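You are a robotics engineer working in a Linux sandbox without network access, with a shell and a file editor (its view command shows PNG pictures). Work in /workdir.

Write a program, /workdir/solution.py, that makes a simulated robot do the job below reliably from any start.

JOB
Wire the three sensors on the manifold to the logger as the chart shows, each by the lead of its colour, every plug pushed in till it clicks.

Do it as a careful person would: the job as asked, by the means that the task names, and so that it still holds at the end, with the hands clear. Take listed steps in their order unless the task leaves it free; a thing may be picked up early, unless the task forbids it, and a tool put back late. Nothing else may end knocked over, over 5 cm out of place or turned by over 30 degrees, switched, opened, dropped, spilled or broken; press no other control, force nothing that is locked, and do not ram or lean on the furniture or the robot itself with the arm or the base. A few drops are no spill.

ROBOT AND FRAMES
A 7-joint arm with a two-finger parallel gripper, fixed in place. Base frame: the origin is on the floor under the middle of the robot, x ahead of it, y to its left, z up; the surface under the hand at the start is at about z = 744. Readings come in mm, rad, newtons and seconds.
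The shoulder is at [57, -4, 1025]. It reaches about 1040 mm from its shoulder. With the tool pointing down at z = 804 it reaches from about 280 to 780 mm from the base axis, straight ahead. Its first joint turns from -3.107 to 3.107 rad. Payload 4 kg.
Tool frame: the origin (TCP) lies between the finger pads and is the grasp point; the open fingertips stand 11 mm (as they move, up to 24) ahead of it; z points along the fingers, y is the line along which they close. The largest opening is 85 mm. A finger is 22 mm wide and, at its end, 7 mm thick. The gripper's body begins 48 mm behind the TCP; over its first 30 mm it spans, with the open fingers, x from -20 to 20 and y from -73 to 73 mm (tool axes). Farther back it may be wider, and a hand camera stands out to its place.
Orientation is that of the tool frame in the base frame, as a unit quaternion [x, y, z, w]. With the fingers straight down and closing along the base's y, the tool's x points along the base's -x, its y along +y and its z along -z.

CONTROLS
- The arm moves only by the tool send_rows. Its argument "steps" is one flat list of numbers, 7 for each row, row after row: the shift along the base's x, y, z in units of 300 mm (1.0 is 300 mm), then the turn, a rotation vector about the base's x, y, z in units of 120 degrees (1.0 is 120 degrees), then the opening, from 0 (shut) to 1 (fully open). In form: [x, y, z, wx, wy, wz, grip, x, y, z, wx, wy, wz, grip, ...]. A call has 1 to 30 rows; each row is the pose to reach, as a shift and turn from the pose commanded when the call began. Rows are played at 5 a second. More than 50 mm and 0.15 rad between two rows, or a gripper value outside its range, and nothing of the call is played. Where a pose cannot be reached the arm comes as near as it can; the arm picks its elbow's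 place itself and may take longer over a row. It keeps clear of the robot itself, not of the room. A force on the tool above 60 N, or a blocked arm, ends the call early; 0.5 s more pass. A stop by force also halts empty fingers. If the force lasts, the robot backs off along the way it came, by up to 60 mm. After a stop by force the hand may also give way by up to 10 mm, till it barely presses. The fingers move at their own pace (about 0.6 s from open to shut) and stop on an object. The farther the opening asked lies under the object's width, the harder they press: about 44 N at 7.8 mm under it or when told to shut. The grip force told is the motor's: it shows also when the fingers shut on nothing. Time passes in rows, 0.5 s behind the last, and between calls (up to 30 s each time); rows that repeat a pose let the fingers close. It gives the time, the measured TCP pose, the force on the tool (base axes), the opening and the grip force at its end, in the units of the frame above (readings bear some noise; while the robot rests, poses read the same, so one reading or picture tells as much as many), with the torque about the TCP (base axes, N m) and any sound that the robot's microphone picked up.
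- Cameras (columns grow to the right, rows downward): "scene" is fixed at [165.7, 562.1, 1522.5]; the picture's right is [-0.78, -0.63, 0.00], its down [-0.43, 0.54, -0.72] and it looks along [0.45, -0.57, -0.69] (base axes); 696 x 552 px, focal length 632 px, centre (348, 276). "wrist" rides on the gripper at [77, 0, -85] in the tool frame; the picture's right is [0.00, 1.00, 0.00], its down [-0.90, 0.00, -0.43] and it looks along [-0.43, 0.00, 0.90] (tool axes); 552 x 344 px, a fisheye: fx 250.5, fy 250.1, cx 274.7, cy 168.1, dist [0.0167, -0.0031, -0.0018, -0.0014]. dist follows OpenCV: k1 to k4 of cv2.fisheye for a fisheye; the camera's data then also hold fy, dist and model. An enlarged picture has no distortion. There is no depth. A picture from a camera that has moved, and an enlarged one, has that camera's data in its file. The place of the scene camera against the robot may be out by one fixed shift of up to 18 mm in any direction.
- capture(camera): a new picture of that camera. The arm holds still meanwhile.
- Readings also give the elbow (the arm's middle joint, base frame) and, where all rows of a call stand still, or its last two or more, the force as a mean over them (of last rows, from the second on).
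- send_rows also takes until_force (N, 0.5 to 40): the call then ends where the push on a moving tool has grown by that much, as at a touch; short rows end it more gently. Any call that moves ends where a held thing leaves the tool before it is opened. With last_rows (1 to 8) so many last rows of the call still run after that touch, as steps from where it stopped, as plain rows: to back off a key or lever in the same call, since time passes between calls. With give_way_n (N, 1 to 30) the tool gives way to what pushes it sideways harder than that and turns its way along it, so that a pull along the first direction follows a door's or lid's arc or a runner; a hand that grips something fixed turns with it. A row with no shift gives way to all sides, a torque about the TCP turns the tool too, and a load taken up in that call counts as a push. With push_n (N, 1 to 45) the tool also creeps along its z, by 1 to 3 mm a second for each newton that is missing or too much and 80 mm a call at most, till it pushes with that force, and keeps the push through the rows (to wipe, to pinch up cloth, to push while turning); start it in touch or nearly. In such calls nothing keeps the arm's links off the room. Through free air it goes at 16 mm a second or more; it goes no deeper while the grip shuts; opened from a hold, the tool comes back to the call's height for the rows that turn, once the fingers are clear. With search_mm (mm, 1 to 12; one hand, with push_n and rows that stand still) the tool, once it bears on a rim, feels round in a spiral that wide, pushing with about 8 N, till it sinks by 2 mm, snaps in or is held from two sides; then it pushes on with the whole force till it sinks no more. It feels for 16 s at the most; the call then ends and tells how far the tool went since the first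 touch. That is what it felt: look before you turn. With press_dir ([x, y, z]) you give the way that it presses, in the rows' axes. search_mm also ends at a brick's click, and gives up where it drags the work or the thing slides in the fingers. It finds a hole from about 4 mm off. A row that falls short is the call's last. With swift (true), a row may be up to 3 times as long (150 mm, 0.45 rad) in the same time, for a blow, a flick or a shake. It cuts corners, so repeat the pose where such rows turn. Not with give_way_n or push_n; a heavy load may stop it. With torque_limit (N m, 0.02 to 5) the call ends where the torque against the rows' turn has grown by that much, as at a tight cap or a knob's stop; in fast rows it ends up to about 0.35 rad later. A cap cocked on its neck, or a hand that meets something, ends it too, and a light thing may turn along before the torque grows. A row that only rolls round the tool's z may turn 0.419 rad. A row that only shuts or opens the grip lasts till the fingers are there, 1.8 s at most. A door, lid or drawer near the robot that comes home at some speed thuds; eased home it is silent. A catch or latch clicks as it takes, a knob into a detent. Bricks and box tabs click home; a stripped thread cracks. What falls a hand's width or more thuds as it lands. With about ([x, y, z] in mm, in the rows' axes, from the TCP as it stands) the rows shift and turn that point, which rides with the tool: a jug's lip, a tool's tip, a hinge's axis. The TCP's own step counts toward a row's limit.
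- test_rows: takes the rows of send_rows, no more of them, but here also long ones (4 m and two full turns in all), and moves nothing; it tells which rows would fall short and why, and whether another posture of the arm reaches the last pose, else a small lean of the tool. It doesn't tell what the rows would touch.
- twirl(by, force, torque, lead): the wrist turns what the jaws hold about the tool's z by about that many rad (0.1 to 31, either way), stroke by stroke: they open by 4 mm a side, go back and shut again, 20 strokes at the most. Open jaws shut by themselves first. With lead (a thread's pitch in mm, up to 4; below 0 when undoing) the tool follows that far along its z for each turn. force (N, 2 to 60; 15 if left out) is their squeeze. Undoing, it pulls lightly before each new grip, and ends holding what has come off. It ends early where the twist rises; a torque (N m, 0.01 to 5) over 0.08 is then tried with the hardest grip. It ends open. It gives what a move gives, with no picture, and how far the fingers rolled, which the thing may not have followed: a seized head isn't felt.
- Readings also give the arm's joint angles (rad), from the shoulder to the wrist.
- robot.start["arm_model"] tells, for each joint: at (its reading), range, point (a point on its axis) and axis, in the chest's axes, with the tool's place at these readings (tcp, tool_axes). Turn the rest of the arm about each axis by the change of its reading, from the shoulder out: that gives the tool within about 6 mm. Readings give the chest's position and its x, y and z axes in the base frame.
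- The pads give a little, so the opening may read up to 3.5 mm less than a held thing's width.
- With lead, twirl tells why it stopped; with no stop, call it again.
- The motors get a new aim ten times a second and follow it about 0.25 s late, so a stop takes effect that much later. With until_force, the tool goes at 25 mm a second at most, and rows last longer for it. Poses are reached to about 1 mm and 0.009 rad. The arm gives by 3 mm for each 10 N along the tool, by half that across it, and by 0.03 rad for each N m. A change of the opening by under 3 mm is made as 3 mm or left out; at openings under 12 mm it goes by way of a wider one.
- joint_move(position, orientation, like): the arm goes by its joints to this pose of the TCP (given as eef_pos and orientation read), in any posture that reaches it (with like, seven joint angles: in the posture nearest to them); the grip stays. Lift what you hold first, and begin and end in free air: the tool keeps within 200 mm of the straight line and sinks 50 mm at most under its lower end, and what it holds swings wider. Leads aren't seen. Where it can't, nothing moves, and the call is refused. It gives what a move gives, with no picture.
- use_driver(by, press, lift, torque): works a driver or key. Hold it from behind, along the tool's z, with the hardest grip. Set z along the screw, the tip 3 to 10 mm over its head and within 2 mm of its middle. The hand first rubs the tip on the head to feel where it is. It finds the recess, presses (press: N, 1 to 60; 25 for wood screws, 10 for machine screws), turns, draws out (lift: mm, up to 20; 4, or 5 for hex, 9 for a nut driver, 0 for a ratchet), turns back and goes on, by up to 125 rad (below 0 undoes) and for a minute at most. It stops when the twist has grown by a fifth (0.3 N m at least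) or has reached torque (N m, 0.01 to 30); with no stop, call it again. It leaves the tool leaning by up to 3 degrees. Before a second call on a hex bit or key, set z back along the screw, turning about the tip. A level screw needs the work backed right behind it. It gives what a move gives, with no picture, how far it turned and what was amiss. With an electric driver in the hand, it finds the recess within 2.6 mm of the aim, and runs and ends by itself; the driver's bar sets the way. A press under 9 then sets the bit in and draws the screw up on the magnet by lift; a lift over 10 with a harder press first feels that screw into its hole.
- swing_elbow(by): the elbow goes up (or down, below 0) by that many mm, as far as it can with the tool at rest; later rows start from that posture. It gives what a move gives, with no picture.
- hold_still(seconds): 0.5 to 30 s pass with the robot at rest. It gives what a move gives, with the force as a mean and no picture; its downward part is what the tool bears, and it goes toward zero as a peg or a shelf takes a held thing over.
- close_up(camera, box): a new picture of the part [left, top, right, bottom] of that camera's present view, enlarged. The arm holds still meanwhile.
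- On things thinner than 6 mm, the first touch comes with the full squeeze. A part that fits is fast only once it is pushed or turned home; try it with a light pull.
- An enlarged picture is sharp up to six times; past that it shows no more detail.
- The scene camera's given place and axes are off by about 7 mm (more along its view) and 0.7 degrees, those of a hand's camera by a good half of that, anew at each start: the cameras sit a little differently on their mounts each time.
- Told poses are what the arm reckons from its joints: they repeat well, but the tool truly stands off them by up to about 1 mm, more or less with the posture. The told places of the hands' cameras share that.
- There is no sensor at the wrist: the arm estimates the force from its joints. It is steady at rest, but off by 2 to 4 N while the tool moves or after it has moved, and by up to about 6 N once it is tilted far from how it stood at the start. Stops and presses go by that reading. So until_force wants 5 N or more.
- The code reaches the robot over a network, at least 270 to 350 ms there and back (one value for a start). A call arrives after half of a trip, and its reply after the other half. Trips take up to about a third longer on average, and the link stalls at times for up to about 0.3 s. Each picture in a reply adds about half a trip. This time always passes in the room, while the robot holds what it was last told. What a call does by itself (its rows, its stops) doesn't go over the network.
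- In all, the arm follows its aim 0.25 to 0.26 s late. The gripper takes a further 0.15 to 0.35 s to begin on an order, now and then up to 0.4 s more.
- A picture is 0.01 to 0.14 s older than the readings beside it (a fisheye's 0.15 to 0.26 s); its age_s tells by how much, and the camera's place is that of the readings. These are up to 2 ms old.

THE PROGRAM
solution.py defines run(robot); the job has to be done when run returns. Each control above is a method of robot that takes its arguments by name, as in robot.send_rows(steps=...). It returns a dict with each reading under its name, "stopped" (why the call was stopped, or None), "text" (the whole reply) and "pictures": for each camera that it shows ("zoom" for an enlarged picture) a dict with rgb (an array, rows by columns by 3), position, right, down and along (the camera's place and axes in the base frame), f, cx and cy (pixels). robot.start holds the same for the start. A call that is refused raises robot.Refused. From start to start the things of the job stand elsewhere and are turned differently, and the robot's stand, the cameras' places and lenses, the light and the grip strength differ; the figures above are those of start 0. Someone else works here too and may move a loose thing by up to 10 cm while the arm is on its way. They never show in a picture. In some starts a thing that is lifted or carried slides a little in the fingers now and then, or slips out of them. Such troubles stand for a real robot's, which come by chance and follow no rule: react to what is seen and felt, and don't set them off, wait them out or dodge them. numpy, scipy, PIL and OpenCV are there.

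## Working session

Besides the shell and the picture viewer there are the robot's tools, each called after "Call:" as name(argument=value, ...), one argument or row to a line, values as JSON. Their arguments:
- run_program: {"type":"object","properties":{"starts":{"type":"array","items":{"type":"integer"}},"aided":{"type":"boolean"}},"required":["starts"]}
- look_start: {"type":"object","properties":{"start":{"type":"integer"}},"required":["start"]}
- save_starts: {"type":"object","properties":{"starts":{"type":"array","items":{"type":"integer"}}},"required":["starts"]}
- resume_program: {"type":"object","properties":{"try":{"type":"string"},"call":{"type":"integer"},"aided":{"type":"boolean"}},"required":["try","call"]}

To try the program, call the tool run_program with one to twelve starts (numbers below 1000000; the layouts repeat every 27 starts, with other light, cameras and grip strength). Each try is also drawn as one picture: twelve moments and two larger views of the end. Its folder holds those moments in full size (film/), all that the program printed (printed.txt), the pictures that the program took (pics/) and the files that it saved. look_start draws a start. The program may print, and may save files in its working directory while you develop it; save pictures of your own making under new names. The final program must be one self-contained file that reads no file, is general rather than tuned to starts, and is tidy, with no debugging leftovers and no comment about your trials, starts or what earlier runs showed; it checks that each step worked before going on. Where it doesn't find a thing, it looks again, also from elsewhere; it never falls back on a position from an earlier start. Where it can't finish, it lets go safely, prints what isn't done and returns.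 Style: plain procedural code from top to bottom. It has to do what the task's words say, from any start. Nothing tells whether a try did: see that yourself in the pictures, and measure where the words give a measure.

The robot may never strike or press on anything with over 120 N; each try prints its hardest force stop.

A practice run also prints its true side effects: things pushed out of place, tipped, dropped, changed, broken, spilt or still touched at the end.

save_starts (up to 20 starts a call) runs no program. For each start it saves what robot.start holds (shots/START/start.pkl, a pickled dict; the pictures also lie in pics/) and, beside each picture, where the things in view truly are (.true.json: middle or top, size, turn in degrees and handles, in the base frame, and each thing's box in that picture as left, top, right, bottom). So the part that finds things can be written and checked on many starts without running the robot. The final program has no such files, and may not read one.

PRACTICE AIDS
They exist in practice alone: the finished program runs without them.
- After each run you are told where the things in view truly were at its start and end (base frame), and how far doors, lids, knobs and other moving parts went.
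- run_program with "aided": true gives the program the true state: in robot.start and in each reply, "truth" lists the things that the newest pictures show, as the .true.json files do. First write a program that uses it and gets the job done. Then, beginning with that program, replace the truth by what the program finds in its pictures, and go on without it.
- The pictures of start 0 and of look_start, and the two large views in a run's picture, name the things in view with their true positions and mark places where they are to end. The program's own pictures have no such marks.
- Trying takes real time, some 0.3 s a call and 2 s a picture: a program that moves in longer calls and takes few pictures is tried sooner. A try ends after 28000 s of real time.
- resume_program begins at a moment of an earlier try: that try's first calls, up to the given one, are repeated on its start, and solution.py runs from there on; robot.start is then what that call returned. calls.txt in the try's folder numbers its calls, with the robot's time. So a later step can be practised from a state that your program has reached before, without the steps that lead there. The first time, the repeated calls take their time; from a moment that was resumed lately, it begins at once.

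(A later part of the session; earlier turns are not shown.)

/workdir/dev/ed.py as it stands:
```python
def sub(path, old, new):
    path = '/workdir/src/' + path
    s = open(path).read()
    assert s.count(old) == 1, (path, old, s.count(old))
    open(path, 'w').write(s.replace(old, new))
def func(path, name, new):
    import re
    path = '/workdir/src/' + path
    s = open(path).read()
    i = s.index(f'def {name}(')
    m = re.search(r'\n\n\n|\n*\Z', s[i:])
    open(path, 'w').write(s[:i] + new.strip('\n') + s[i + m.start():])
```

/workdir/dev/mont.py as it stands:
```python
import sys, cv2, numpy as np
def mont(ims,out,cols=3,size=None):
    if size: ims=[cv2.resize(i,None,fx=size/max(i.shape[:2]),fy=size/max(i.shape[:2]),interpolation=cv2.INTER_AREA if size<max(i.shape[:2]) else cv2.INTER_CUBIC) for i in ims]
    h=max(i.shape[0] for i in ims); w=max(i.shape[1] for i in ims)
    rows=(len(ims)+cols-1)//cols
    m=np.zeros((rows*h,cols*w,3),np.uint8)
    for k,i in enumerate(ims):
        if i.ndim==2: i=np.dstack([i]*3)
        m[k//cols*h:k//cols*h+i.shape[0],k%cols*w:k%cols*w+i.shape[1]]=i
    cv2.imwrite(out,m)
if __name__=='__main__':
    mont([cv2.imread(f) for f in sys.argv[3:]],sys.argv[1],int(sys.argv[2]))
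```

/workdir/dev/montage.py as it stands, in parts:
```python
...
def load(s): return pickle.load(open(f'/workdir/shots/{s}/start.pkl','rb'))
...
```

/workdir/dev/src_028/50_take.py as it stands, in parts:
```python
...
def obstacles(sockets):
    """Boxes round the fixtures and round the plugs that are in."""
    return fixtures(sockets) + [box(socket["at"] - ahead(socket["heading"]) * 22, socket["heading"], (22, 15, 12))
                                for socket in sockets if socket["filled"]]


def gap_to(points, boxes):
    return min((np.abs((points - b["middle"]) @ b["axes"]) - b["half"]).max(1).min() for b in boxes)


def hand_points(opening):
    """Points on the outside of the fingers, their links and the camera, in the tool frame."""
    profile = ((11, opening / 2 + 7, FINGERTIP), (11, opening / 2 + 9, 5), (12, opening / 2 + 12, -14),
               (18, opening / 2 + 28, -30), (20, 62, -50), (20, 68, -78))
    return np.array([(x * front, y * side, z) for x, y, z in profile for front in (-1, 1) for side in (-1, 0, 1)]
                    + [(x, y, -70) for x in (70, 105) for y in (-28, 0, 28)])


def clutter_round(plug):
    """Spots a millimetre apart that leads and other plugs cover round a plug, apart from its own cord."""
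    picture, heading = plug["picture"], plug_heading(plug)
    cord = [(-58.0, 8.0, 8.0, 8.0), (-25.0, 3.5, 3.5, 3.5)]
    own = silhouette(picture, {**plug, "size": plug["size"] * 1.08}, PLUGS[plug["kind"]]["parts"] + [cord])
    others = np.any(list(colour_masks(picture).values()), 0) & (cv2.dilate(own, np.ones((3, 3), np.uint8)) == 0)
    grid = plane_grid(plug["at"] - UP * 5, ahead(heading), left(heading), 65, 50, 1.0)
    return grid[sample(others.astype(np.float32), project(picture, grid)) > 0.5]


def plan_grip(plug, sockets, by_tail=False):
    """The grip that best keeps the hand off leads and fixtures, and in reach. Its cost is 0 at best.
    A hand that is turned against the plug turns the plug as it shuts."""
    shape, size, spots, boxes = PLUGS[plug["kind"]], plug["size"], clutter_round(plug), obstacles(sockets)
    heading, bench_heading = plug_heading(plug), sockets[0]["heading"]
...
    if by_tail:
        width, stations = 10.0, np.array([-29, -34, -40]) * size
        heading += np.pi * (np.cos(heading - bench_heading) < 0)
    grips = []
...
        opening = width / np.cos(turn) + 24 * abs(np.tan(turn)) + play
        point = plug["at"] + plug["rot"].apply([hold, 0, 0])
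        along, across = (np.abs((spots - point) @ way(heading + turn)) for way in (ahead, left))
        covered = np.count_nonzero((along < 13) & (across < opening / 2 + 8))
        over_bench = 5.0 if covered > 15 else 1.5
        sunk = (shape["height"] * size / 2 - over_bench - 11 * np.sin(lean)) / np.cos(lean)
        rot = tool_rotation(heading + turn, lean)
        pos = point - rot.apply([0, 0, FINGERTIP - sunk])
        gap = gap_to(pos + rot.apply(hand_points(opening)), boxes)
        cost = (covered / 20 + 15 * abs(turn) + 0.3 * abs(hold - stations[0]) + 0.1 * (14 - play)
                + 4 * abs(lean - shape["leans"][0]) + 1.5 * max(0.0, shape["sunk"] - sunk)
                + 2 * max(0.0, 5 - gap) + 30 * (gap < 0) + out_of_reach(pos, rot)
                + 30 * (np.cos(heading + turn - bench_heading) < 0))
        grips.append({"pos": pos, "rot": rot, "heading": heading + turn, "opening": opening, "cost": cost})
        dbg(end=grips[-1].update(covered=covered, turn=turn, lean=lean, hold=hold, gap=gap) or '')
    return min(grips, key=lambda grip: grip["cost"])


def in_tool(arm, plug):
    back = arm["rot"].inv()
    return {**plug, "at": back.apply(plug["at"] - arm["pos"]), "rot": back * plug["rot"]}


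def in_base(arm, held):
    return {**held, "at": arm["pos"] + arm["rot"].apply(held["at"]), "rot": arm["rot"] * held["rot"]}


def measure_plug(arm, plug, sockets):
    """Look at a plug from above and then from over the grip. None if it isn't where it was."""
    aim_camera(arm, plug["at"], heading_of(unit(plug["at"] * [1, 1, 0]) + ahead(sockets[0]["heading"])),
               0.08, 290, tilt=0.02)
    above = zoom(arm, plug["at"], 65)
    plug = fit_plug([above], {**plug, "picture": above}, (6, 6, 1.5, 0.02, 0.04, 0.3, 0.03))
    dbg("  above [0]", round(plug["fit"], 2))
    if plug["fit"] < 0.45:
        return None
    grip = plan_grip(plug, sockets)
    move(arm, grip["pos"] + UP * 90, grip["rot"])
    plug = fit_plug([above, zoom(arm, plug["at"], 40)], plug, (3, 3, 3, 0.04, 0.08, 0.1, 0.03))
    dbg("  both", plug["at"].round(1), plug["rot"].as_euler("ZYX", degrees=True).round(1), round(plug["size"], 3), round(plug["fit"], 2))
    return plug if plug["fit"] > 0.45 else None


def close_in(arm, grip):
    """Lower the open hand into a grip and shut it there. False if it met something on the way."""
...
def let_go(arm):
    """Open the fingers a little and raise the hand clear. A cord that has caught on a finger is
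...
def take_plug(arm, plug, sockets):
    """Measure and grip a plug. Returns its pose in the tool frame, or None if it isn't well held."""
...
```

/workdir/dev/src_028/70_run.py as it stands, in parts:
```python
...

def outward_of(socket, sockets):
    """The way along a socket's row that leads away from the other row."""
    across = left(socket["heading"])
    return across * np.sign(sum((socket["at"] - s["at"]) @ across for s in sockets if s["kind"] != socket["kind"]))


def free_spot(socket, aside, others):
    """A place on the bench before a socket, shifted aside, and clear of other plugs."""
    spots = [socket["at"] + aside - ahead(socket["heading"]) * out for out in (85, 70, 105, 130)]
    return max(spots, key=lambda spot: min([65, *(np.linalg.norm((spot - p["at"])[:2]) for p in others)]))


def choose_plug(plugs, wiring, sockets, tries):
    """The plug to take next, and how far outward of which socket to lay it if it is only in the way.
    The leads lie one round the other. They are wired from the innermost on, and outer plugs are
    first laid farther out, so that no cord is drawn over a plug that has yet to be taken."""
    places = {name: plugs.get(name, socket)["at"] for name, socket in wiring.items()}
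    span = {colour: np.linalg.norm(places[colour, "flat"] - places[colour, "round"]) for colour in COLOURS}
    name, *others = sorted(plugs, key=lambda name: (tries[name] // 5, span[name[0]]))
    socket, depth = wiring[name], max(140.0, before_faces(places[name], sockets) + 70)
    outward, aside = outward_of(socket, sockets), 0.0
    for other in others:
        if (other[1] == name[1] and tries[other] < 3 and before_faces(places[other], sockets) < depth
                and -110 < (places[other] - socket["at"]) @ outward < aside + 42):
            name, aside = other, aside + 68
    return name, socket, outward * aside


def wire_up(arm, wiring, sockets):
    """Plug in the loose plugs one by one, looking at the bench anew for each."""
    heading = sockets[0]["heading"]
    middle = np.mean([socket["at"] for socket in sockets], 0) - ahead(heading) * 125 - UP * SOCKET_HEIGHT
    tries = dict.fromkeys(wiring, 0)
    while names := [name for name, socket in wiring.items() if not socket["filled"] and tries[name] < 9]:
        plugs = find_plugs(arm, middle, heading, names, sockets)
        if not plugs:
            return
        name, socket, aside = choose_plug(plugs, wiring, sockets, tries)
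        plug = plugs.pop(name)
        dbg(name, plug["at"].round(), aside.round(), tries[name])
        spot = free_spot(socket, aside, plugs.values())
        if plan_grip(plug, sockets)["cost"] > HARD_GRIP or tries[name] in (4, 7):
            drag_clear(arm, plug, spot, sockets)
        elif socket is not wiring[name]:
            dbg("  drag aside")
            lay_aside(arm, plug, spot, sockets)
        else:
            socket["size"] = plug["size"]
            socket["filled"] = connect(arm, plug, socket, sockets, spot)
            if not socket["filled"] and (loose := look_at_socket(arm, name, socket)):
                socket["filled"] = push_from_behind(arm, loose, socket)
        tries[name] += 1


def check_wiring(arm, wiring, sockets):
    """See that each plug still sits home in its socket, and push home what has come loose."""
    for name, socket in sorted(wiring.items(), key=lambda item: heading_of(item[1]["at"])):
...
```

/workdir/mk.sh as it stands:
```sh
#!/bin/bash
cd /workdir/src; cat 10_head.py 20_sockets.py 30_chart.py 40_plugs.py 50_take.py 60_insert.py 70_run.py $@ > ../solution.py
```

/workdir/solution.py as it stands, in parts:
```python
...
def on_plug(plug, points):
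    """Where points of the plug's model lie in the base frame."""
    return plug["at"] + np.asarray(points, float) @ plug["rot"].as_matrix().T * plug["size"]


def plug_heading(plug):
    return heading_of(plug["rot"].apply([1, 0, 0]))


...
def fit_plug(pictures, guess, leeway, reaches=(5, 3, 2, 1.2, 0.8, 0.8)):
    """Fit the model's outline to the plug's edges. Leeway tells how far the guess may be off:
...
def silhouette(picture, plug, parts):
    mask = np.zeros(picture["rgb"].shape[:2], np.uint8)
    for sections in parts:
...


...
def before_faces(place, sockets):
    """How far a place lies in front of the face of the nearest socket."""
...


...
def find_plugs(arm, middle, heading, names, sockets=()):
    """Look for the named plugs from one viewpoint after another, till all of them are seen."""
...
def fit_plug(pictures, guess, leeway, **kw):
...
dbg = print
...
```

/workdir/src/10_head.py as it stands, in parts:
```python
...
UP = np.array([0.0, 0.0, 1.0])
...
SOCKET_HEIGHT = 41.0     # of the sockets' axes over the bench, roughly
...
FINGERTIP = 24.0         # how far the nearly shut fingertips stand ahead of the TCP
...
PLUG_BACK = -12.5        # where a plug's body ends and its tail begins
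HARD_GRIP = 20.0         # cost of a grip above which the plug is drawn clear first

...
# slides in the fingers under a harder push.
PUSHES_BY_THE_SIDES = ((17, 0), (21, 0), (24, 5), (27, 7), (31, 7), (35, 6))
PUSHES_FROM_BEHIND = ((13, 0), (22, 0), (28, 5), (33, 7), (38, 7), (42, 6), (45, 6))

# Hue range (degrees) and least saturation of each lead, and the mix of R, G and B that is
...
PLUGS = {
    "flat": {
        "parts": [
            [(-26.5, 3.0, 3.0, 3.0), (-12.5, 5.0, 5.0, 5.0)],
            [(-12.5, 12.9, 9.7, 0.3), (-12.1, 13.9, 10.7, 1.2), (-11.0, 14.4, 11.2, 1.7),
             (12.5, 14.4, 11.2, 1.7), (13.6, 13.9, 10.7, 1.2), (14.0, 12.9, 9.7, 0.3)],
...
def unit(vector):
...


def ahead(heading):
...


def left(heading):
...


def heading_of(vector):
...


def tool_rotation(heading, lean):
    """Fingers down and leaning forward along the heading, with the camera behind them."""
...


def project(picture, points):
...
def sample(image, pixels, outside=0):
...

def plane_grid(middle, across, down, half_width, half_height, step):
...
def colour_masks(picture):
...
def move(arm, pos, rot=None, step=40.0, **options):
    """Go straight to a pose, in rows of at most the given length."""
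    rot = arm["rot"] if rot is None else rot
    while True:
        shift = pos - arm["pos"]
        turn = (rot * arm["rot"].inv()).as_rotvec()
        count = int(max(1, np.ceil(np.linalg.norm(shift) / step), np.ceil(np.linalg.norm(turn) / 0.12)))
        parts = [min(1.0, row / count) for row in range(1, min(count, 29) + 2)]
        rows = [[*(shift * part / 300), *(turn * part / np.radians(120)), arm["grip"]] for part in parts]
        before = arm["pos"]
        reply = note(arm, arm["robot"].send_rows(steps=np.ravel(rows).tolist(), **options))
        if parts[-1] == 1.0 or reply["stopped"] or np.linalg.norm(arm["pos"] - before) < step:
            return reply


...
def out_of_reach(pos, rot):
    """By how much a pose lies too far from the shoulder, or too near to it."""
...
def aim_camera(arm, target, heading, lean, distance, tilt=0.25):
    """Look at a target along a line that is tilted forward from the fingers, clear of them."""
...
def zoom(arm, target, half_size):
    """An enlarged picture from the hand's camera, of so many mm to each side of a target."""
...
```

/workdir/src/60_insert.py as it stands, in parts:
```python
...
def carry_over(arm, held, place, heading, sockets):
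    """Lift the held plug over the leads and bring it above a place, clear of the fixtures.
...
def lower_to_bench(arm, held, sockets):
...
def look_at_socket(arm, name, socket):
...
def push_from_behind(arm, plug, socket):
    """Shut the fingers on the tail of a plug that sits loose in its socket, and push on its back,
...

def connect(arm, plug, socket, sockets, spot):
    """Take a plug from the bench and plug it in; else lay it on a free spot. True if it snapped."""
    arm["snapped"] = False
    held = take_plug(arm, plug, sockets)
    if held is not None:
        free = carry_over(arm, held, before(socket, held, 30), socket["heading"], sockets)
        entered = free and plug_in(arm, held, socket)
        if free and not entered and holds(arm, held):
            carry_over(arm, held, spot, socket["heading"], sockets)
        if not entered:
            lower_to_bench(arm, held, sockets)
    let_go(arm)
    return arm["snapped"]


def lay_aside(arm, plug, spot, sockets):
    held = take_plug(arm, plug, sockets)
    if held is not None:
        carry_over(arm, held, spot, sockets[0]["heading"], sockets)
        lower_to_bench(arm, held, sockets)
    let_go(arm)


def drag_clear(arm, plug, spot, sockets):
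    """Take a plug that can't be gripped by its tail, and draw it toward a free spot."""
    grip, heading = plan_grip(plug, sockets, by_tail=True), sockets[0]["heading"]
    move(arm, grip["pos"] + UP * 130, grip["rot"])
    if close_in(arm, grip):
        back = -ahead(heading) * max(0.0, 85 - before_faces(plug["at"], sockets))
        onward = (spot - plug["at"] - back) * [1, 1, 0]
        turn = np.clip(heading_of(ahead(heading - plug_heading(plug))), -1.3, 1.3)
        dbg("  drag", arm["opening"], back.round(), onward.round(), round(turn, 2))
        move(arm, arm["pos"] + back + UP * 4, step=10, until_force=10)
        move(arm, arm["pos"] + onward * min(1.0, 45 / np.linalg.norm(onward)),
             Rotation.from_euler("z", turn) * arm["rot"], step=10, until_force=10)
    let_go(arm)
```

```bash
cd /workdir && python - <<'EOF'
import sys; sys.path.insert(0,'dev')
from ed import *
sub('10_head.py', '''PUSHES_BY_THE_SIDES = ((17, 0), (21, 0), (24, 5), (27, 7), (31, 7), (35, 6))
PUSHES_FROM_BEHIND = ((13, 0), (22, 0), (28, 5), (33, 7), (38, 7), (42, 6), (45, 6))
''', '''PUSHES_BY_THE_SIDES = ((17, 0), (22, 0), (25, 6), (28, -8), (31, 8), (33, -8), (35, 6))
PUSHES_FROM_BEHIND = ((13, 0), (22, 0), (28, 6), (32, -7), (35, 7), (39, -7), (42, 6), (45, -6))
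''')
EOF
f() { sed -n "$2p" runs/$1/log.txt | sed -E 's/sw .*el [0-9]+//; s/send_rows //; s/q \[[^]]*\]//' | cut -c1-190; }; grep -n "83.8" runs/028_start315/log.txt | cut -c1-20; f 028_start315 17,34; sed -n 8,24p runs/028_start315/out.txt | cut -c1-150; sed -n 52,70p runs/028_start315/calls.txt | tr '\n' ';'; ls runs/028_start315/pics | grep png | sed -n 36,60p | tr '\n' ' '
```

```text
24:send_rows 83.8 {'
38:send_rows 128.1 {
39:send_rows 129.5 {
swing_elbow 66.7 {} [451.9, 45.7, 1197.3] F [-0.2, -1.9, -0.7] op 85.3   []
69.2 {} [437.7, 69.9, 1124.5] F [0.1, -1.5, -0.6] op 85.3   []
73.4 {} [528.7, 41.8, 968.9] F [1.2, -0.7, 0.2] op 85.3   []
75.9 {} [461.2, 48.6, 868.9] F [0.2, -1.5, -0.3] op 85.3   []
78.0 {} [462.5, 48.6, 815.5] F [0.4, -1.2, 0.3] op 46.1   []
80.6 {'until_force': 7} [462.9, 48.2, 777.5] F [0.3, -0.4, 0.9] op 46.3   []
82.2 {} [462.0, 47.7, 777.2] F [0.7, -1.9, 1.1] op 30.8   []
83.8 {'until_force': 15} [462.4, 48.6, 779.2] F [-1.4, -1.9, 0.9] op 31.6   ['stops so far: 1, the hardest at 60 N', 'stopped in row 1: the force on the tool passed its limit at 60 N (the re
85.2 {'until_force': 7} [463.6, 48.5, 779.0] F [0.3, -1.4, -0.4] op 30.8   ['stops so far: 1, the hardest at 60 N', "stopped in row 2: the force on the tool changed by as much as was asked; 
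86.6 {} [463.7, 48.6, 779.1] F [1.3, -1.1, -0.9] op 47.2   ['stops so far: 1, the hardest at 60 N']
93.2 {'until_force': 9} [463.5, 48.9, 919.4] F [0.3, -0.5, -0.5] op 47.2   ['stops so far: 1, the hardest at 60 N']
95.3 {} [614.7, 106.2, 979.6] F [-0.1, -0.7, 0.5] op 47.2   ['stops so far: 1, the hardest at 60 N']
98.0 {} [437.6, 69.3, 1124.9] F [1.2, -1.0, -0.5] op 47.2   ['stops so far: 1, the hardest at 60 N']
101.7 {} [529.4, 38.1, 968.7] F [0.2, -0.8, 0.5] op 47.2   ['stops so far: 1, the hardest at 60 N']
104.3 {} [463.5, 46.1, 868.7] F [0.1, -1.6, 0.5] op 47.2   ['stops so far: 1, the hardest at 60 N']
106.4 {} [462.6, 46.2, 817.7] F [0.4, -2.1, 0.6] op 47.2   ['stops so far: 1, the hardest at 60 N']
109.0 {'until_force': 7} [463.0, 45.3, 778.6] F [1.0, -1.4, 0.5] op 47.2   ['stops so far: 1, the hardest at 60 N']
114.8 {} [464.0, 44.8, 779.5] F [1.3, -2.2, 2.9] op 31.2   ['stops so far: 1, the hardest at 60 N']
('blue', 'flat') [474.  45. 759.] [0. 0. 0.] 0
  above [0] 0.84
  both [474.2  44.5 757.1] [-17.7  -1.4   0.1] 1.075 0.83
  grip {'heading': -0.31, 'opening': 46.26, 'cost': 1.85, 'covered': 37.0, 'turn': 0.0, 'lean': 0.45, 'hold': -3.23, 'gap': 110.79}
  down [ 0.7 -0.2  1.2]
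  shut 30.8 32.3
  held [-2.3 -0.7  2.6] [-0.4  1.  -0.3] 1.039 0.85
  !! 83.8 stopped in row 1: the force on the tool passed its limit at 60 N (the readings are from after the stop); the c
  check ('blue', 'flat') [-1.4  0.6 -0. ] 0.03
('blue', 'flat') [474.  42. 759.] [0. 0. 0.] 1
  above [0] 0.86
  both [475.   41.5 758.5] [-19.3   1.8   0.1] 1.069 0.86
  grip {'heading': -0.34, 'opening': 46.07, 'cost': 1.95, 'covered': 39.0, 'turn': 0.0, 'lean': 0.45, 'hold': -3.21, 'gap': 108.7}
  down [-0.1 -0.4  0.6]
  shut 31.2 32.1
  held [-1.3 -1.1  0.3] [-0.8  7.7 -0.7] 1.051 0.63
  check ('blue', 'flat') [-3.4  1.   0. ] 0.12
52 59.6 s close_up;53 60.1 s close_up;54 64.0 s send_rows;55 64.3 s close_up;56 66.7 s swing_elbow;57 69.2 s send_rows;58 69.5 s close_up;59 70.2 s close_up;60 71.1 s close_up;61 73.4 s send_rows;62 73.7 s close_up;63 75.9 s send_rows;64 76.2 s close_up;65 78.0 s send_rows;66 80.6 s send_rows;67 82.2 s send_rows;68 82.5 s close_up;69 83.8 s send_rows;70 85.2 s send_rows;056_zoom.png 057_zoom.png 060_zoom.png 061_zoom.png 062_zoom.png 065_zoom.png 069_zoom.png 070_zoom.png 071_zoom.png 073_zoom.png 076_zoom.png 081_zoom.png 088_zoom.png 090_zoom.png 092_zoom.png 093_zoom.png 095_zoom.png 098_zoom.png 103_zoom.png 114_zoom.png 116_zoom.png 117_zoom.png 119_zoom.png 121_zoom.png 123_zoom.png 
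```

```bash
cd /workdir && f() { sed -n "$2p" runs/$1/log.txt | sed -E "s/sw .*el [0-9]+//; s/send_rows //; s/q \[[^]]*\]//; s/'stops so far[^']*'//" | cut -c1-150; }; f 028_start315 35,41; python - <<'EOF'
import sys; sys.path.insert(0,'dev')
from mont import mont
import cv2, glob
d='runs/028_start315/pics/'
mont([cv2.imread(d+f'{k}_zoom.png') for k in ('069','076','081','103')],'dev/m0.png',2,480)
EOF
```

```text
118.2 {'until_force': 15} [460.7, 45.7, 827.5] F [0.7, -0.7, -0.5] op 31.6   []
119.6 {'until_force': 15} [460.6, 44.1, 829.7] F [1.2, -0.6, 0.2] op 31.6   []
125.0 {'until_force': 15} [538.6, 121.3, 828.4] F [-0.7, -1.9, 0.5] op 33.6   []
128.1 {'until_force': 7} [538.7, 121.7, 783.8] F [0.4, -1.9, 1.0] op 33.2   [, "stopped in row 11: the force on the tool changed by as much as was ask
129.5 {} [538.8, 121.6, 783.8] F [0.4, -1.8, 0.9] op 49.6   []
136.1 {'until_force': 9} [538.7, 121.5, 924.4] F [-0.5, -1.6, -1.1] op 49.6   []
swing_elbow 137.9 {} [538.7, 121.4, 924.1] F [-0.1, -1.7, 0.4] op 49.6   []
```

View /workdir/dev/m0.png

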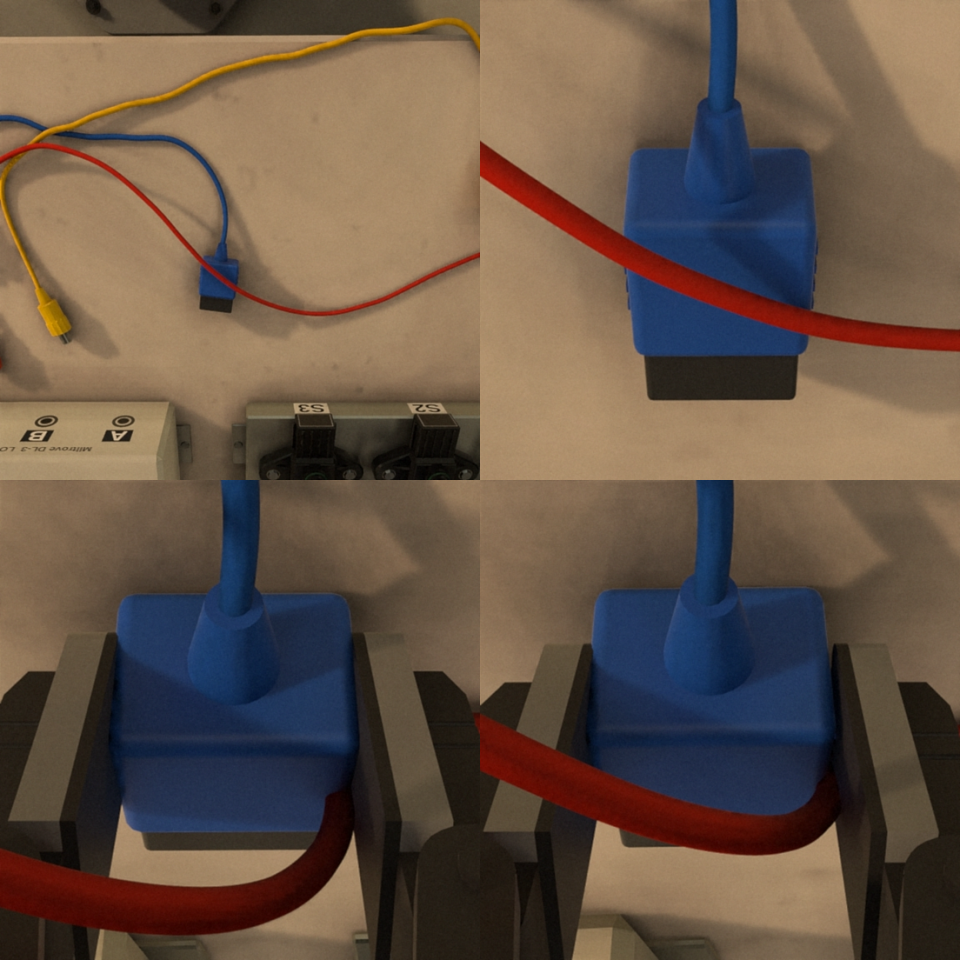

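```bash
cd /workdir && cat > dev/fl.py <<'EOF'
"""fl.py run first last : list fits with picture files"""
import sys,pickle,glob,cv2,numpy as np
d=sys.argv[1]; F=pickle.load(open(d+'/fits.pkl','rb'))
S={int(cv2.imread(f).sum()):f[-12:-9] for f in glob.glob(d+'/pics/*zoom.png')}
print(' '.join(f"{k}:{f['who'][:4]}-{f['out']['colour'][0]}{f['out']['kind'][0]}-{S.get(f['sums'][-1])}-{f['out']['fit']:.2f}" for k,f in list(enumerate(F))[int(sys.argv[2]):int(sys.argv[3])]))
EOF
python dev/fl.py runs/028_start317 3 22; python dev/fl.py runs/028_start316 3 16; python dev/fl.py runs/028_start305 3 22
```

```text
3:sigh-bf-092-0.82 4:meas-yr-111-0.97 5:meas-yr-113-0.95 6:take-yr-118-0.65 7:meas-br-132-0.96 8:meas-br-135-0.93 9:plug-br-142-0.04 10:meas-br-149-0.96 11:meas-br-151-0.83 12:plug-br-158-0.08 13:meas-br-164-0.91 14:meas-br-167-0.85 15:plug-br-174-0.07 16:meas-br-180-0.96 17:meas-br-183-0.84 18:plug-br-190-0.04 19:meas-yf-210-0.94 20:meas-yf-212-0.90 21:take-yf-216-0.89
3:sigh-bf-093-0.89 4:meas-yr-117-0.97 5:meas-yr-119-0.51 6:take-yr-124-0.68 7:meas-br-138-0.94 8:meas-br-141-0.31 9:plug-br-144-0.02 10:meas-br-151-0.94 11:meas-br-153-0.57 12:take-br-158-0.69 13:sigh-br-167-0.66 14:meas-yf-188-0.94 15:meas-yf-190-0.64
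3:sigh-bf-093-0.97 4:meas-br-113-0.98 5:meas-br-115-0.88 6:take-br-120-0.66 7:sigh-br-129-0.34 8:sigh-br-129-0.29 9:sigh-br-129-0.36 10:sigh-br-129-0.31 11:sigh-br-129-0.37 12:sigh-br-129-0.73 13:sigh-br-129-0.34 14:plug-br-140-0.14 15:meas-br-147-0.93 16:meas-br-149-0.87 17:take-br-153-0.67 18:sigh-br-162-0.71 19:meas-yf-182-0.94 20:meas-yf-184-0.92 21:take-yf-189-0.95
```

```bash
cd /workdir && python - <<'EOF'
import sys; sys.path.insert(0,'dev')
from mont import mont
import cv2
R=lambda s,k: cv2.imread(f'runs/028_start{s}/pics/{k}_zoom.png')
mont([R(317,'132'),R(317,'149'),R(317,'151'),R(316,'138'),R(316,'141'),R(316,'190'),R(305,'113'),R(305,'120'),R(305,'129')],'dev/m0.png',3,360)
EOF
grep -A5 "^('blue', 'round" runs/028_start317/out.txt | head -12 | cut -c1-140; head -1 runs/028_start316/out.txt
```

```text
('blue', 'round') [495. 198. 752.] [ 0. -0. -0.] 0
  above [0] 0.96
  both [495.4 198.4 750.1] [-29.2  -2.8  -1.3] 1.065 0.93
  grip {'heading': -0.51, 'opening': 27.17, 'cost': 1.25, 'covered': 13.0, 'turn': 0.0, 'lean': 0.25, 'hold': -4.26, 'gap': 46.05}
  down [ 0.3 -0.1 12.4]
  check ('blue', 'round') [ 1.9 -0.2  0. ] 0.04
('blue', 'round') [495. 198. 752.] [ 0. -0. -0.] 1
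  above [0] 0.96
  both [495.8 198.4 749.2] [-29.3  -5.2  -1.2] 1.063 0.83
  grip {'heading': -0.51, 'opening': 27.14, 'cost': 1.05, 'covered': 9.0, 'turn': 0.0, 'lean': 0.25, 'hold': -4.25, 'gap': 45.61}
  down [ 0.7 -0.4 13.5]
  check ('blue', 'round') [ 1.3 -0.   0. ] 0.08
sockets measured: 30 sights, worst miss 0.70 mm, camera off by [ 1.   3.2 -0.9] mm
```

View /workdir/dev/m0.png

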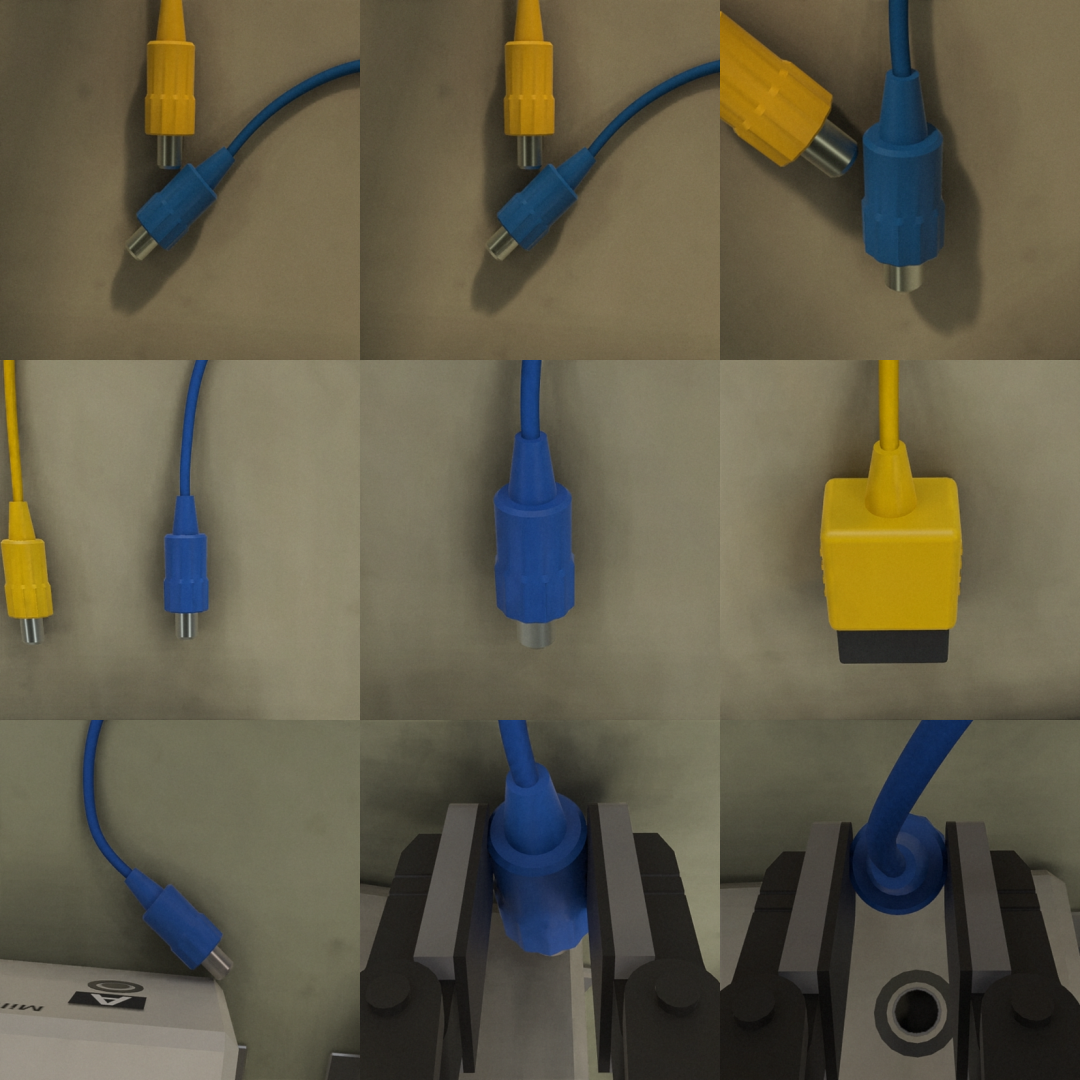

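```bash
cd /workdir && ./mk.sh && cat > dev/t1.py <<'EOF'
import sys,pickle,glob,cv2,numpy as np
sys.path.insert(0,'/workdir')
import solution as S
S.dbg=lambda *a,**k:None
d=sys.argv[1]; F=pickle.load(open(d+'/fits.pkl','rb'))
P={}
for f in glob.glob(d+'/pics/*zoom.png'):
    im=cv2.imread(f)[:,:,::-1].copy(); P[int(im.sum())]=im
for k,f in enumerate(F):
    if len(f['sums'])==2:
        pics=[{**p,'rgb':P[s]} for p,s in zip(f['pictures'],f['sums'])]
        o=f['out']; line=f"{k} {o['colour'][0]}{o['kind'][0]} z{o['at'][2]:.1f} s{o['size']:.3f} fit {o['fit']:.2f} |"
        for p in pics:
            q=S.fit_plug([p],o,(3,3,0.05,0.04,0.08,0.1,0.03))
            line+=f" {o['rot'].inv().apply(q['at']-o['at']).round(1)} s{q['size']:.3f} {q['fit']:.2f} |"
        print(line)
EOF
python dev/t1.py runs/028_start316; sed -n 2,7p runs/028_start316/out.txt; grep -h "^sockets measured" runs/02[368]_*/out.txt | awk '{print $7}' | sort -n | tr '\n' ' '
```

```text
1 bf z761.6 s1.044 fit 0.83 | [-0.   0.4  0. ] s1.055 0.94 | [-0.2 -0.4 -0. ] s1.042 0.97 |
5 yr z756.1 s1.027 fit 0.51 | [-0.1  0.4  0. ] s1.044 0.98 | [ 0.1 -0.6  0. ] s1.050 0.97 |
8 br z757.1 s1.016 fit 0.31 | [-0.1  0.5  0. ] s1.041 0.96 | [-0.3 -0.9  0. ] s1.045 0.97 |
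11 br z757.3 s1.016 fit 0.57 | [-0.1  0.5  0. ] s1.039 0.97 | [-0.2 -0.6  0. ] s1.044 0.97 |
15 yf z761.1 s1.029 fit 0.64 | [-0.1  0.8  0. ] s1.056 0.94 | [-0.2 -0.7  0. ] s1.039 0.94 |
19 rr z756.6 s1.028 fit 0.63 | [-0.2  0.4  0. ] s1.051 0.93 | [-0.  -0.4  0. ] s1.051 0.97 |
22 yr z757.1 s1.018 fit 0.36 | [-0.   0.6  0. ] s1.042 0.97 | [-0.3 -0.9  0. ] s1.046 0.97 |
25 yr z757.0 s1.021 fit 0.53 | [-0.2  0.5  0. ] s1.041 0.97 | [-0.2 -0.6  0. ] s1.047 0.96 |
29 rf z757.2 s1.062 fit 0.89 | [-0.1  0.2  0. ] s1.067 0.95 | [ 0.1 -0.3  0. ] s1.063 0.96 |
33 rr z759.1 s1.016 fit 0.58 | [-0.1  0.4  0. ] s1.038 0.94 | [-0.4 -0.6  0. ] s1.043 0.97 |
round [623.7 198.  790.1] 13.6 5
round [640.5 128.2 790.3] 13.6 5
round [657.2  58.9 790.6] 13.6 5
flat [526.3 583.5 790.5] 13.6 5
flat [552.4 476.7 790.4] 13.6 5
flat [578.  370.2 790.7] 13.6 5
0.22 0.23 0.24 0.25 0.26 0.26 0.27 0.27 0.27 0.28 0.28 0.30 0.30 0.31 0.31 0.31 0.32 0.32 0.33 0.34 0.35 0.35 0.35 0.35 0.37 0.38 0.39 0.40 0.41 0.48 0.50 0.55 0.61 0.70 0.74 0.80 
```

```bash
cd /workdir && python - <<'EOF'
import sys; sys.path.insert(0,'dev')
from ed import *
sub('10_head.py', 'HARD_GRIP = 20.0 ', 'HARD_GRIP = 8.0  ')
func('50_take.py', 'clutter_round', '''
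def clutter_round(plug):
    """Spots a millimetre apart round a plug, in three sets: those covered by leads on the bench,
    by cords that run over this plug, and by other plugs."""
    picture, heading, shape = plug["picture"], plug_heading(plug), PLUGS[plug["kind"]]
    grid = plane_grid(plug["at"] - UP * 3, ahead(heading), left(heading), 65, 50, 1.0)
    pixels = project(picture, grid)
    cord = [(-58.0, 8.0, 8.0, 8.0), (-25.0, 3.5, 3.5, 3.5)]
    spine = [(-33.0, 2.5, 2.5, 2.5), (33.0, 2.5, 2.5, 2.5)]
    own = sample(silhouette(picture, {**plug, "size": plug["size"] * 1.1}, shape["parts"] + [cord]), pixels)
    core = sample(silhouette(picture, {**plug, "size": plug["size"] * 0.8}, shape["parts"] + [spine]), pixels)
    lying, crossing = np.zeros_like(own), np.zeros_like(own)
    for colour, mask in colour_masks(picture).items():
        seen = sample(mask, pixels)
        lying |= seen & ~own
        if colour != plug["colour"] and np.count_nonzero(seen & core) > 8:
            crossing |= seen
    standing = [plane_grid(on_plug(other, [7, 0, 0]), ahead(plug_heading(other)), left(plug_heading(other)),
                           21, PLUGS[other["kind"]]["width"] / 2, 1.0).reshape(-1, 3) for other in plug["others"]]
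    return grid[lying > 0], grid[crossing > 0], np.concatenate([np.zeros((0, 3)), *standing])


def under_fingers(spots, point, heading, opening):
    """How many of the spots lie under the open fingers or between them."""
    along, across = (np.abs((spots - point) @ way(heading)) for way in (ahead, left))
    return np.count_nonzero((along < 13) & (across < opening / 2 + 8))
''')
func('50_take.py', 'plan_grip', '''
def plan_grip(plug, sockets, by_tail=False):
    """The grip that best keeps the hand off leads and fixtures, and in reach. Its cost is 0 at best.
    A hand that is turned against the plug turns the plug as it shuts."""
    shape, size, boxes = PLUGS[plug["kind"]], plug["size"], obstacles(sockets)
    lying, crossing, standing = clutter_round(plug)
    heading, bench_heading = plug_heading(plug), sockets[0]["heading"]
    width, stations = shape["width"] * size, shape["hold"] * size + np.array([0, -3, 2])
    if by_tail:
        width, stations = 10.0, np.array([-29, -35, -41, -47]) * size
        heading += np.pi * (np.cos(heading - bench_heading) < 0)
    grips = []
    for turn, hold, play, lean in product((0, 0.2, -0.2, 0.4, -0.4, 0.6, -0.6), stations, (14, 8), shape["leans"]):
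        opening = width / np.cos(turn) + 24 * abs(np.tan(turn)) + play
        point = plug["at"] + plug["rot"].apply([hold, 0, 0])
        covered = under_fingers(lying, point, heading + turn, opening)
        blocked = under_fingers(np.r_[crossing, standing], point, heading + turn, opening)
        over_bench = 5.0 if covered > 15 and not by_tail else 1.5
        sunk = (shape["height"] * size / 2 - over_bench - 11 * np.sin(lean)) / np.cos(lean)
        rot = tool_rotation(heading + turn, lean)
        pos = point - rot.apply([0, 0, FINGERTIP - sunk])
        gap = gap_to(pos + rot.apply(hand_points(opening)), boxes)
        cost = (covered / 20 + blocked / 4 + 25 * (len(crossing) > 0 and not by_tail)
                + 15 * abs(turn) + 0.3 * abs(hold - stations[0]) + 0.1 * (14 - play)
                + 4 * abs(lean - shape["leans"][0]) + 1.5 * max(0.0, shape["sunk"] - sunk)
                + 2 * max(0.0, 5 - gap) + 60 * (gap < 0) + out_of_reach(pos, rot)
                + 60 * (np.cos(heading + turn - bench_heading) < 0))
        grips.append({"pos": pos, "rot": rot, "heading": heading + turn, "opening": opening, "cost": cost})
        dbg(end=grips[-1].update(covered=covered, blocked=blocked, crossed=len(crossing), turn=turn, lean=lean, hold=hold, gap=gap) or '')
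    return min(grips, key=lambda grip: grip["cost"])


def is_hemmed_in(plug, sockets, tries):
    """Whether a plug should be drawn clear before it is taken. Every fourth try does so anyway."""
    cost = plan_grip(plug, sockets)["cost"]
    dbg(end=f"  drag? {cost:.0f}/{plan_grip(plug, sockets, by_tail=True)['cost']:.0f}\\n" if cost > HARD_GRIP else "")
    return tries % 4 == 3 or (cost > HARD_GRIP * (1 + tries / 2)
                              and cost > plan_grip(plug, sockets, by_tail=True)["cost"])
''')
func('50_take.py', 'measure_plug', '''
def look_from_above(arm, plug, sockets):
    """The plug as seen from straight over it. None if it isn't where it was."""
    aim_camera(arm, plug["at"], heading_of(unit(plug["at"] * [1, 1, 0]) + ahead(sockets[0]["heading"])),
               0.08, 290, tilt=0.02)
    picture = zoom(arm, plug["at"], 65)
    plug = fit_plug([picture], {**plug, "picture": picture}, (6, 6, 1.5, 0.02, 0.04, 0.3, 0.03))
    dbg("  above [0]", round(plug["fit"], 2))
    return plug if plug["fit"] > 0.45 else None


def measure_plug(arm, plug, sockets):
    """A second look, from over the grip, tells how high the plug lies. None if it has moved."""
    grip = plan_grip(plug, sockets)
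    move(arm, grip["pos"] + UP * 90, grip["rot"])
    picture = zoom(arm, plug["at"], 40)
    both = fit_plug([plug["picture"], picture], plug, (3, 3, 3, 0.04, 0.08, 0.1, 0.03))
    plug = fit_plug([picture], both, (2, 2, 0.02, 0.01, 0.01, 0.05, 0.03), reaches=(2, 1.2, 0.8))
    dbg("  both", plug["at"].round(1), plug["rot"].as_euler("ZYX", degrees=True).round(1), round(plug["size"], 3), round(plug["fit"], 2))
    return plug if plug["fit"] > 0.5 and np.linalg.norm(plug["at"] - both["at"]) < 2 else None
''')
func('60_insert.py', 'drag_clear', '''
def drag_clear(arm, plug, sockets):
    """Take a hemmed-in plug by its tail, draw it out, backward where there is room, and turn it
    toward the sockets."""
    pulls = []
    for turn in np.linspace(-np.pi, np.pi, 13):
        pull = -ahead(plug_heading(plug) + turn) * 65
        out = before_faces(plug["at"] + pull, sockets)
        crowding = sum(max(0.0, 55 - np.linalg.norm(plug["at"] + pull - other["at"])) for other in plug["others"])
        pulls.append((15 * abs(turn) + crowding + max(0.0, 70 - out) + 3 * max(0.0, out - 205), pull))
    pull = min(pulls, key=lambda entry: entry[0])[1]
    turn = np.clip(heading_of(ahead(sockets[0]["heading"] - plug_heading(plug))), -1.3, 1.3)
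    grip = plan_grip(plug, sockets, by_tail=True)
    move(arm, grip["pos"] + UP * 130, grip["rot"])
    if close_in(arm, grip):
        dbg("  drag", arm["opening"], pull.round(), round(turn, 2))
        move(arm, arm["pos"] + pull + UP * 4, step=10, until_force=10)
        move(arm, arm["pos"], Rotation.from_euler("z", turn) * arm["rot"], until_force=10)
    let_go(arm)
''')
sub('60_insert.py', '''def connect(arm, plug, socket, sockets, spot):''', '''def outward_of(socket, sockets):
    """The way along a socket's row that leads away from the other row."""
    across = left(socket["heading"])
    return across * np.sign(sum((socket["at"] - s["at"]) @ across for s in sockets if s["kind"] != socket["kind"]))


def free_spot(plug, socket, sockets, aside):
    """A place for a plug on the bench before a socket, so far outward of it, and clear of other plugs."""
    spots = [socket["at"] + outward_of(socket, sockets) * (aside + more) - ahead(socket["heading"]) * out
             for more in (0, 45) for out in (85, 70, 105, 130)]
    return max(spots, key=lambda spot: min([62, *(np.linalg.norm((spot - p["at"])[:2]) for p in plug["others"])]))


def connect(arm, plug, socket, sockets):''')
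sub('60_insert.py', '''carry_over(arm, held, spot, socket["heading"], sockets)''', '''carry_over(arm, held, free_spot(plug, socket, sockets, 0), socket["heading"], sockets)''')
func('60_insert.py', 'lay_aside', '''
def lay_aside(arm, plug, socket, sockets, aside):
    """Take a plug that is in the way and lay it down so far outward of a socket."""
    held = take_plug(arm, plug, sockets)
    if held is not None:
        carry_over(arm, held, free_spot(plug, socket, sockets, aside), socket["heading"], sockets)
        lower_to_bench(arm, held, sockets)
    let_go(arm)
''')
s=open('src/70_run.py').read()
i=s.index('def outward_of'); j=s.index('def choose_plug')
open('src/70_run.py','w').write(s[:i]+s[j:])
sub('70_run.py','    return name, socket, outward * aside','    return name, socket, aside')
func('70_run.py', 'wire_up', '''
def wire_up(arm, wiring, sockets):
    """Plug in the loose plugs one by one, looking at the bench anew for each."""
    heading = sockets[0]["heading"]
    middle = np.mean([socket["at"] for socket in sockets], 0) - ahead(heading) * 125 - UP * SOCKET_HEIGHT
    tries = dict.fromkeys(wiring, 0)
    while names := [name for name, socket in wiring.items() if not socket["filled"] and tries[name] < 10]:
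        plugs = find_plugs(arm, middle, heading, names, sockets)
        if not plugs:
            return
        name, socket, aside = choose_plug(plugs, wiring, sockets, tries)
        dbg(name, plugs[name]["at"].round(), aside, tries[name])
        others = [plugs[other] for other in plugs if other != name]
        plug = look_from_above(arm, {**plugs[name], "others": others}, sockets)
        tries[name] += 1
        if plug is None:
            continue
        if is_hemmed_in(plug, sockets, tries[name]):
            drag_clear(arm, plug, sockets)
        elif aside:
            dbg("  drag aside")
            lay_aside(arm, plug, socket, sockets, aside)
        else:
            socket["size"] = plug["size"]
            socket["filled"] = connect(arm, plug, socket, sockets)
            if not socket["filled"] and (loose := look_at_socket(arm, name, socket)):
                socket["filled"] = push_from_behind(arm, loose, socket)
''')
sub('50_take.py','''    return tries % 4 == 3 or (cost > HARD_GRIP * (1 + tries / 2)''','''    return tries % 4 == 0 or (cost > HARD_GRIP * (1 + tries) / 2''')
EOF
./mk.sh && cat > dev/t2.py <<'EOF'
import sys,pickle,glob,cv2,numpy as np
sys.path.insert(0,'/workdir'); sys.path.insert(0,'/workdir/dev')
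import solution as S
from multiprocessing import Pool
S.dbg=lambda *a,**k:None
def one(d):
    F=pickle.load(open(d+'/fits.pkl','rb')); so=pickle.load(open(d+'/cal.pkl','rb'))['sockets']
    P={}
    for f in glob.glob(d+'/pics/*zoom.png'):
        im=cv2.imread(f)[:,:,::-1].copy(); P[int(im.sum())]=im,f
    out=[];n=0
    for k,f in enumerate(F):
        if f['who'] in('measure_plug','look_from_above') and f['leeway'][0]==6 and f['out']['fit']>0.45:
            n+=1
            plug={**f['out'],'picture':{**f['pictures'][0],'rgb':P[f['sums'][0]][0]},'others':[]}
            g=S.plan_grip(plug,so)
            if g['cost']>5:
                t=S.plan_grip(plug,so,True)
                out.append(f"{P[f['sums'][0]][1][5:-9]} {plug['colour'][0]}{plug['kind'][0]} {g['cost']:.0f}/{t['cost']:.0f} cov{g['covered']} bl{g['blocked']} x{g['crossed']} t{g['turn']}")
    return n,out
R=Pool(4).map(one,sys.argv[1:])
print(sum(r[0] for r in R)); print('\n'.join(l for r in R for l in r[1]))
EOF
python dev/t2.py runs/018_* runs/023_* runs/026_* runs/028_*
```

```text
323
018_start10/pics/247 yr 8/3 cov113 bl0 x0 t0
018_start13/pics/272 bf 5/4 cov90 bl0 x0 t0
018_start15/pics/253 rr 6/0 cov64 bl0 x0 t0
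018_start21/pics/199 yr 13/6 cov0 bl0 x0 t-0.6
018_start23/pics/235 yr 8/0 cov115 bl0 x0 t0
023_start111/pics/269 yr 9/4 cov124 bl0 x0 t0
023_start122/pics/190 yr 52/31 cov2 bl109 x534 t0
023_start134/pics/185 yr 8/1 cov118 bl0 x0 t0
023_start134/pics/282 yr 54/37 cov5 bl114 x826 t0
026_start21/pics/118 yr 15/6 cov0 bl0 x0 t-0.6
028_start303/pics/120 yr 6/1 cov0 bl0 x0 t-0.4
028_start305/pics/113 br 16/7 cov0 bl0 x0 t-0.6
028_start315/pics/073 bf 64/1 cov0 bl121 x533 t0.6
028_start315/pics/095 bf 63/4 cov0 bl127 x568 t0.4
028_start315/pics/121 bf 64/3 cov0 bl119 x568 t0.6
028_start315/pics/177 br 63/9 cov134 bl110 x525 t0
028_start315/pics/197 br 51/33 cov67 bl77 x426 t0
```

```bash
cd /workdir && python - <<'EOF'
import sys; sys.path.insert(0,'dev')
from mont import mont
import cv2
R=lambda s,k: cv2.imread(f'runs/{s}/pics/{k}_zoom.png')
mont([R('023_start122','190'),R('023_start134','282'),R('028_start315','177'),R('028_start315','197')],'dev/m0.png',4,280)
EOF
```

```text
(no output)
```

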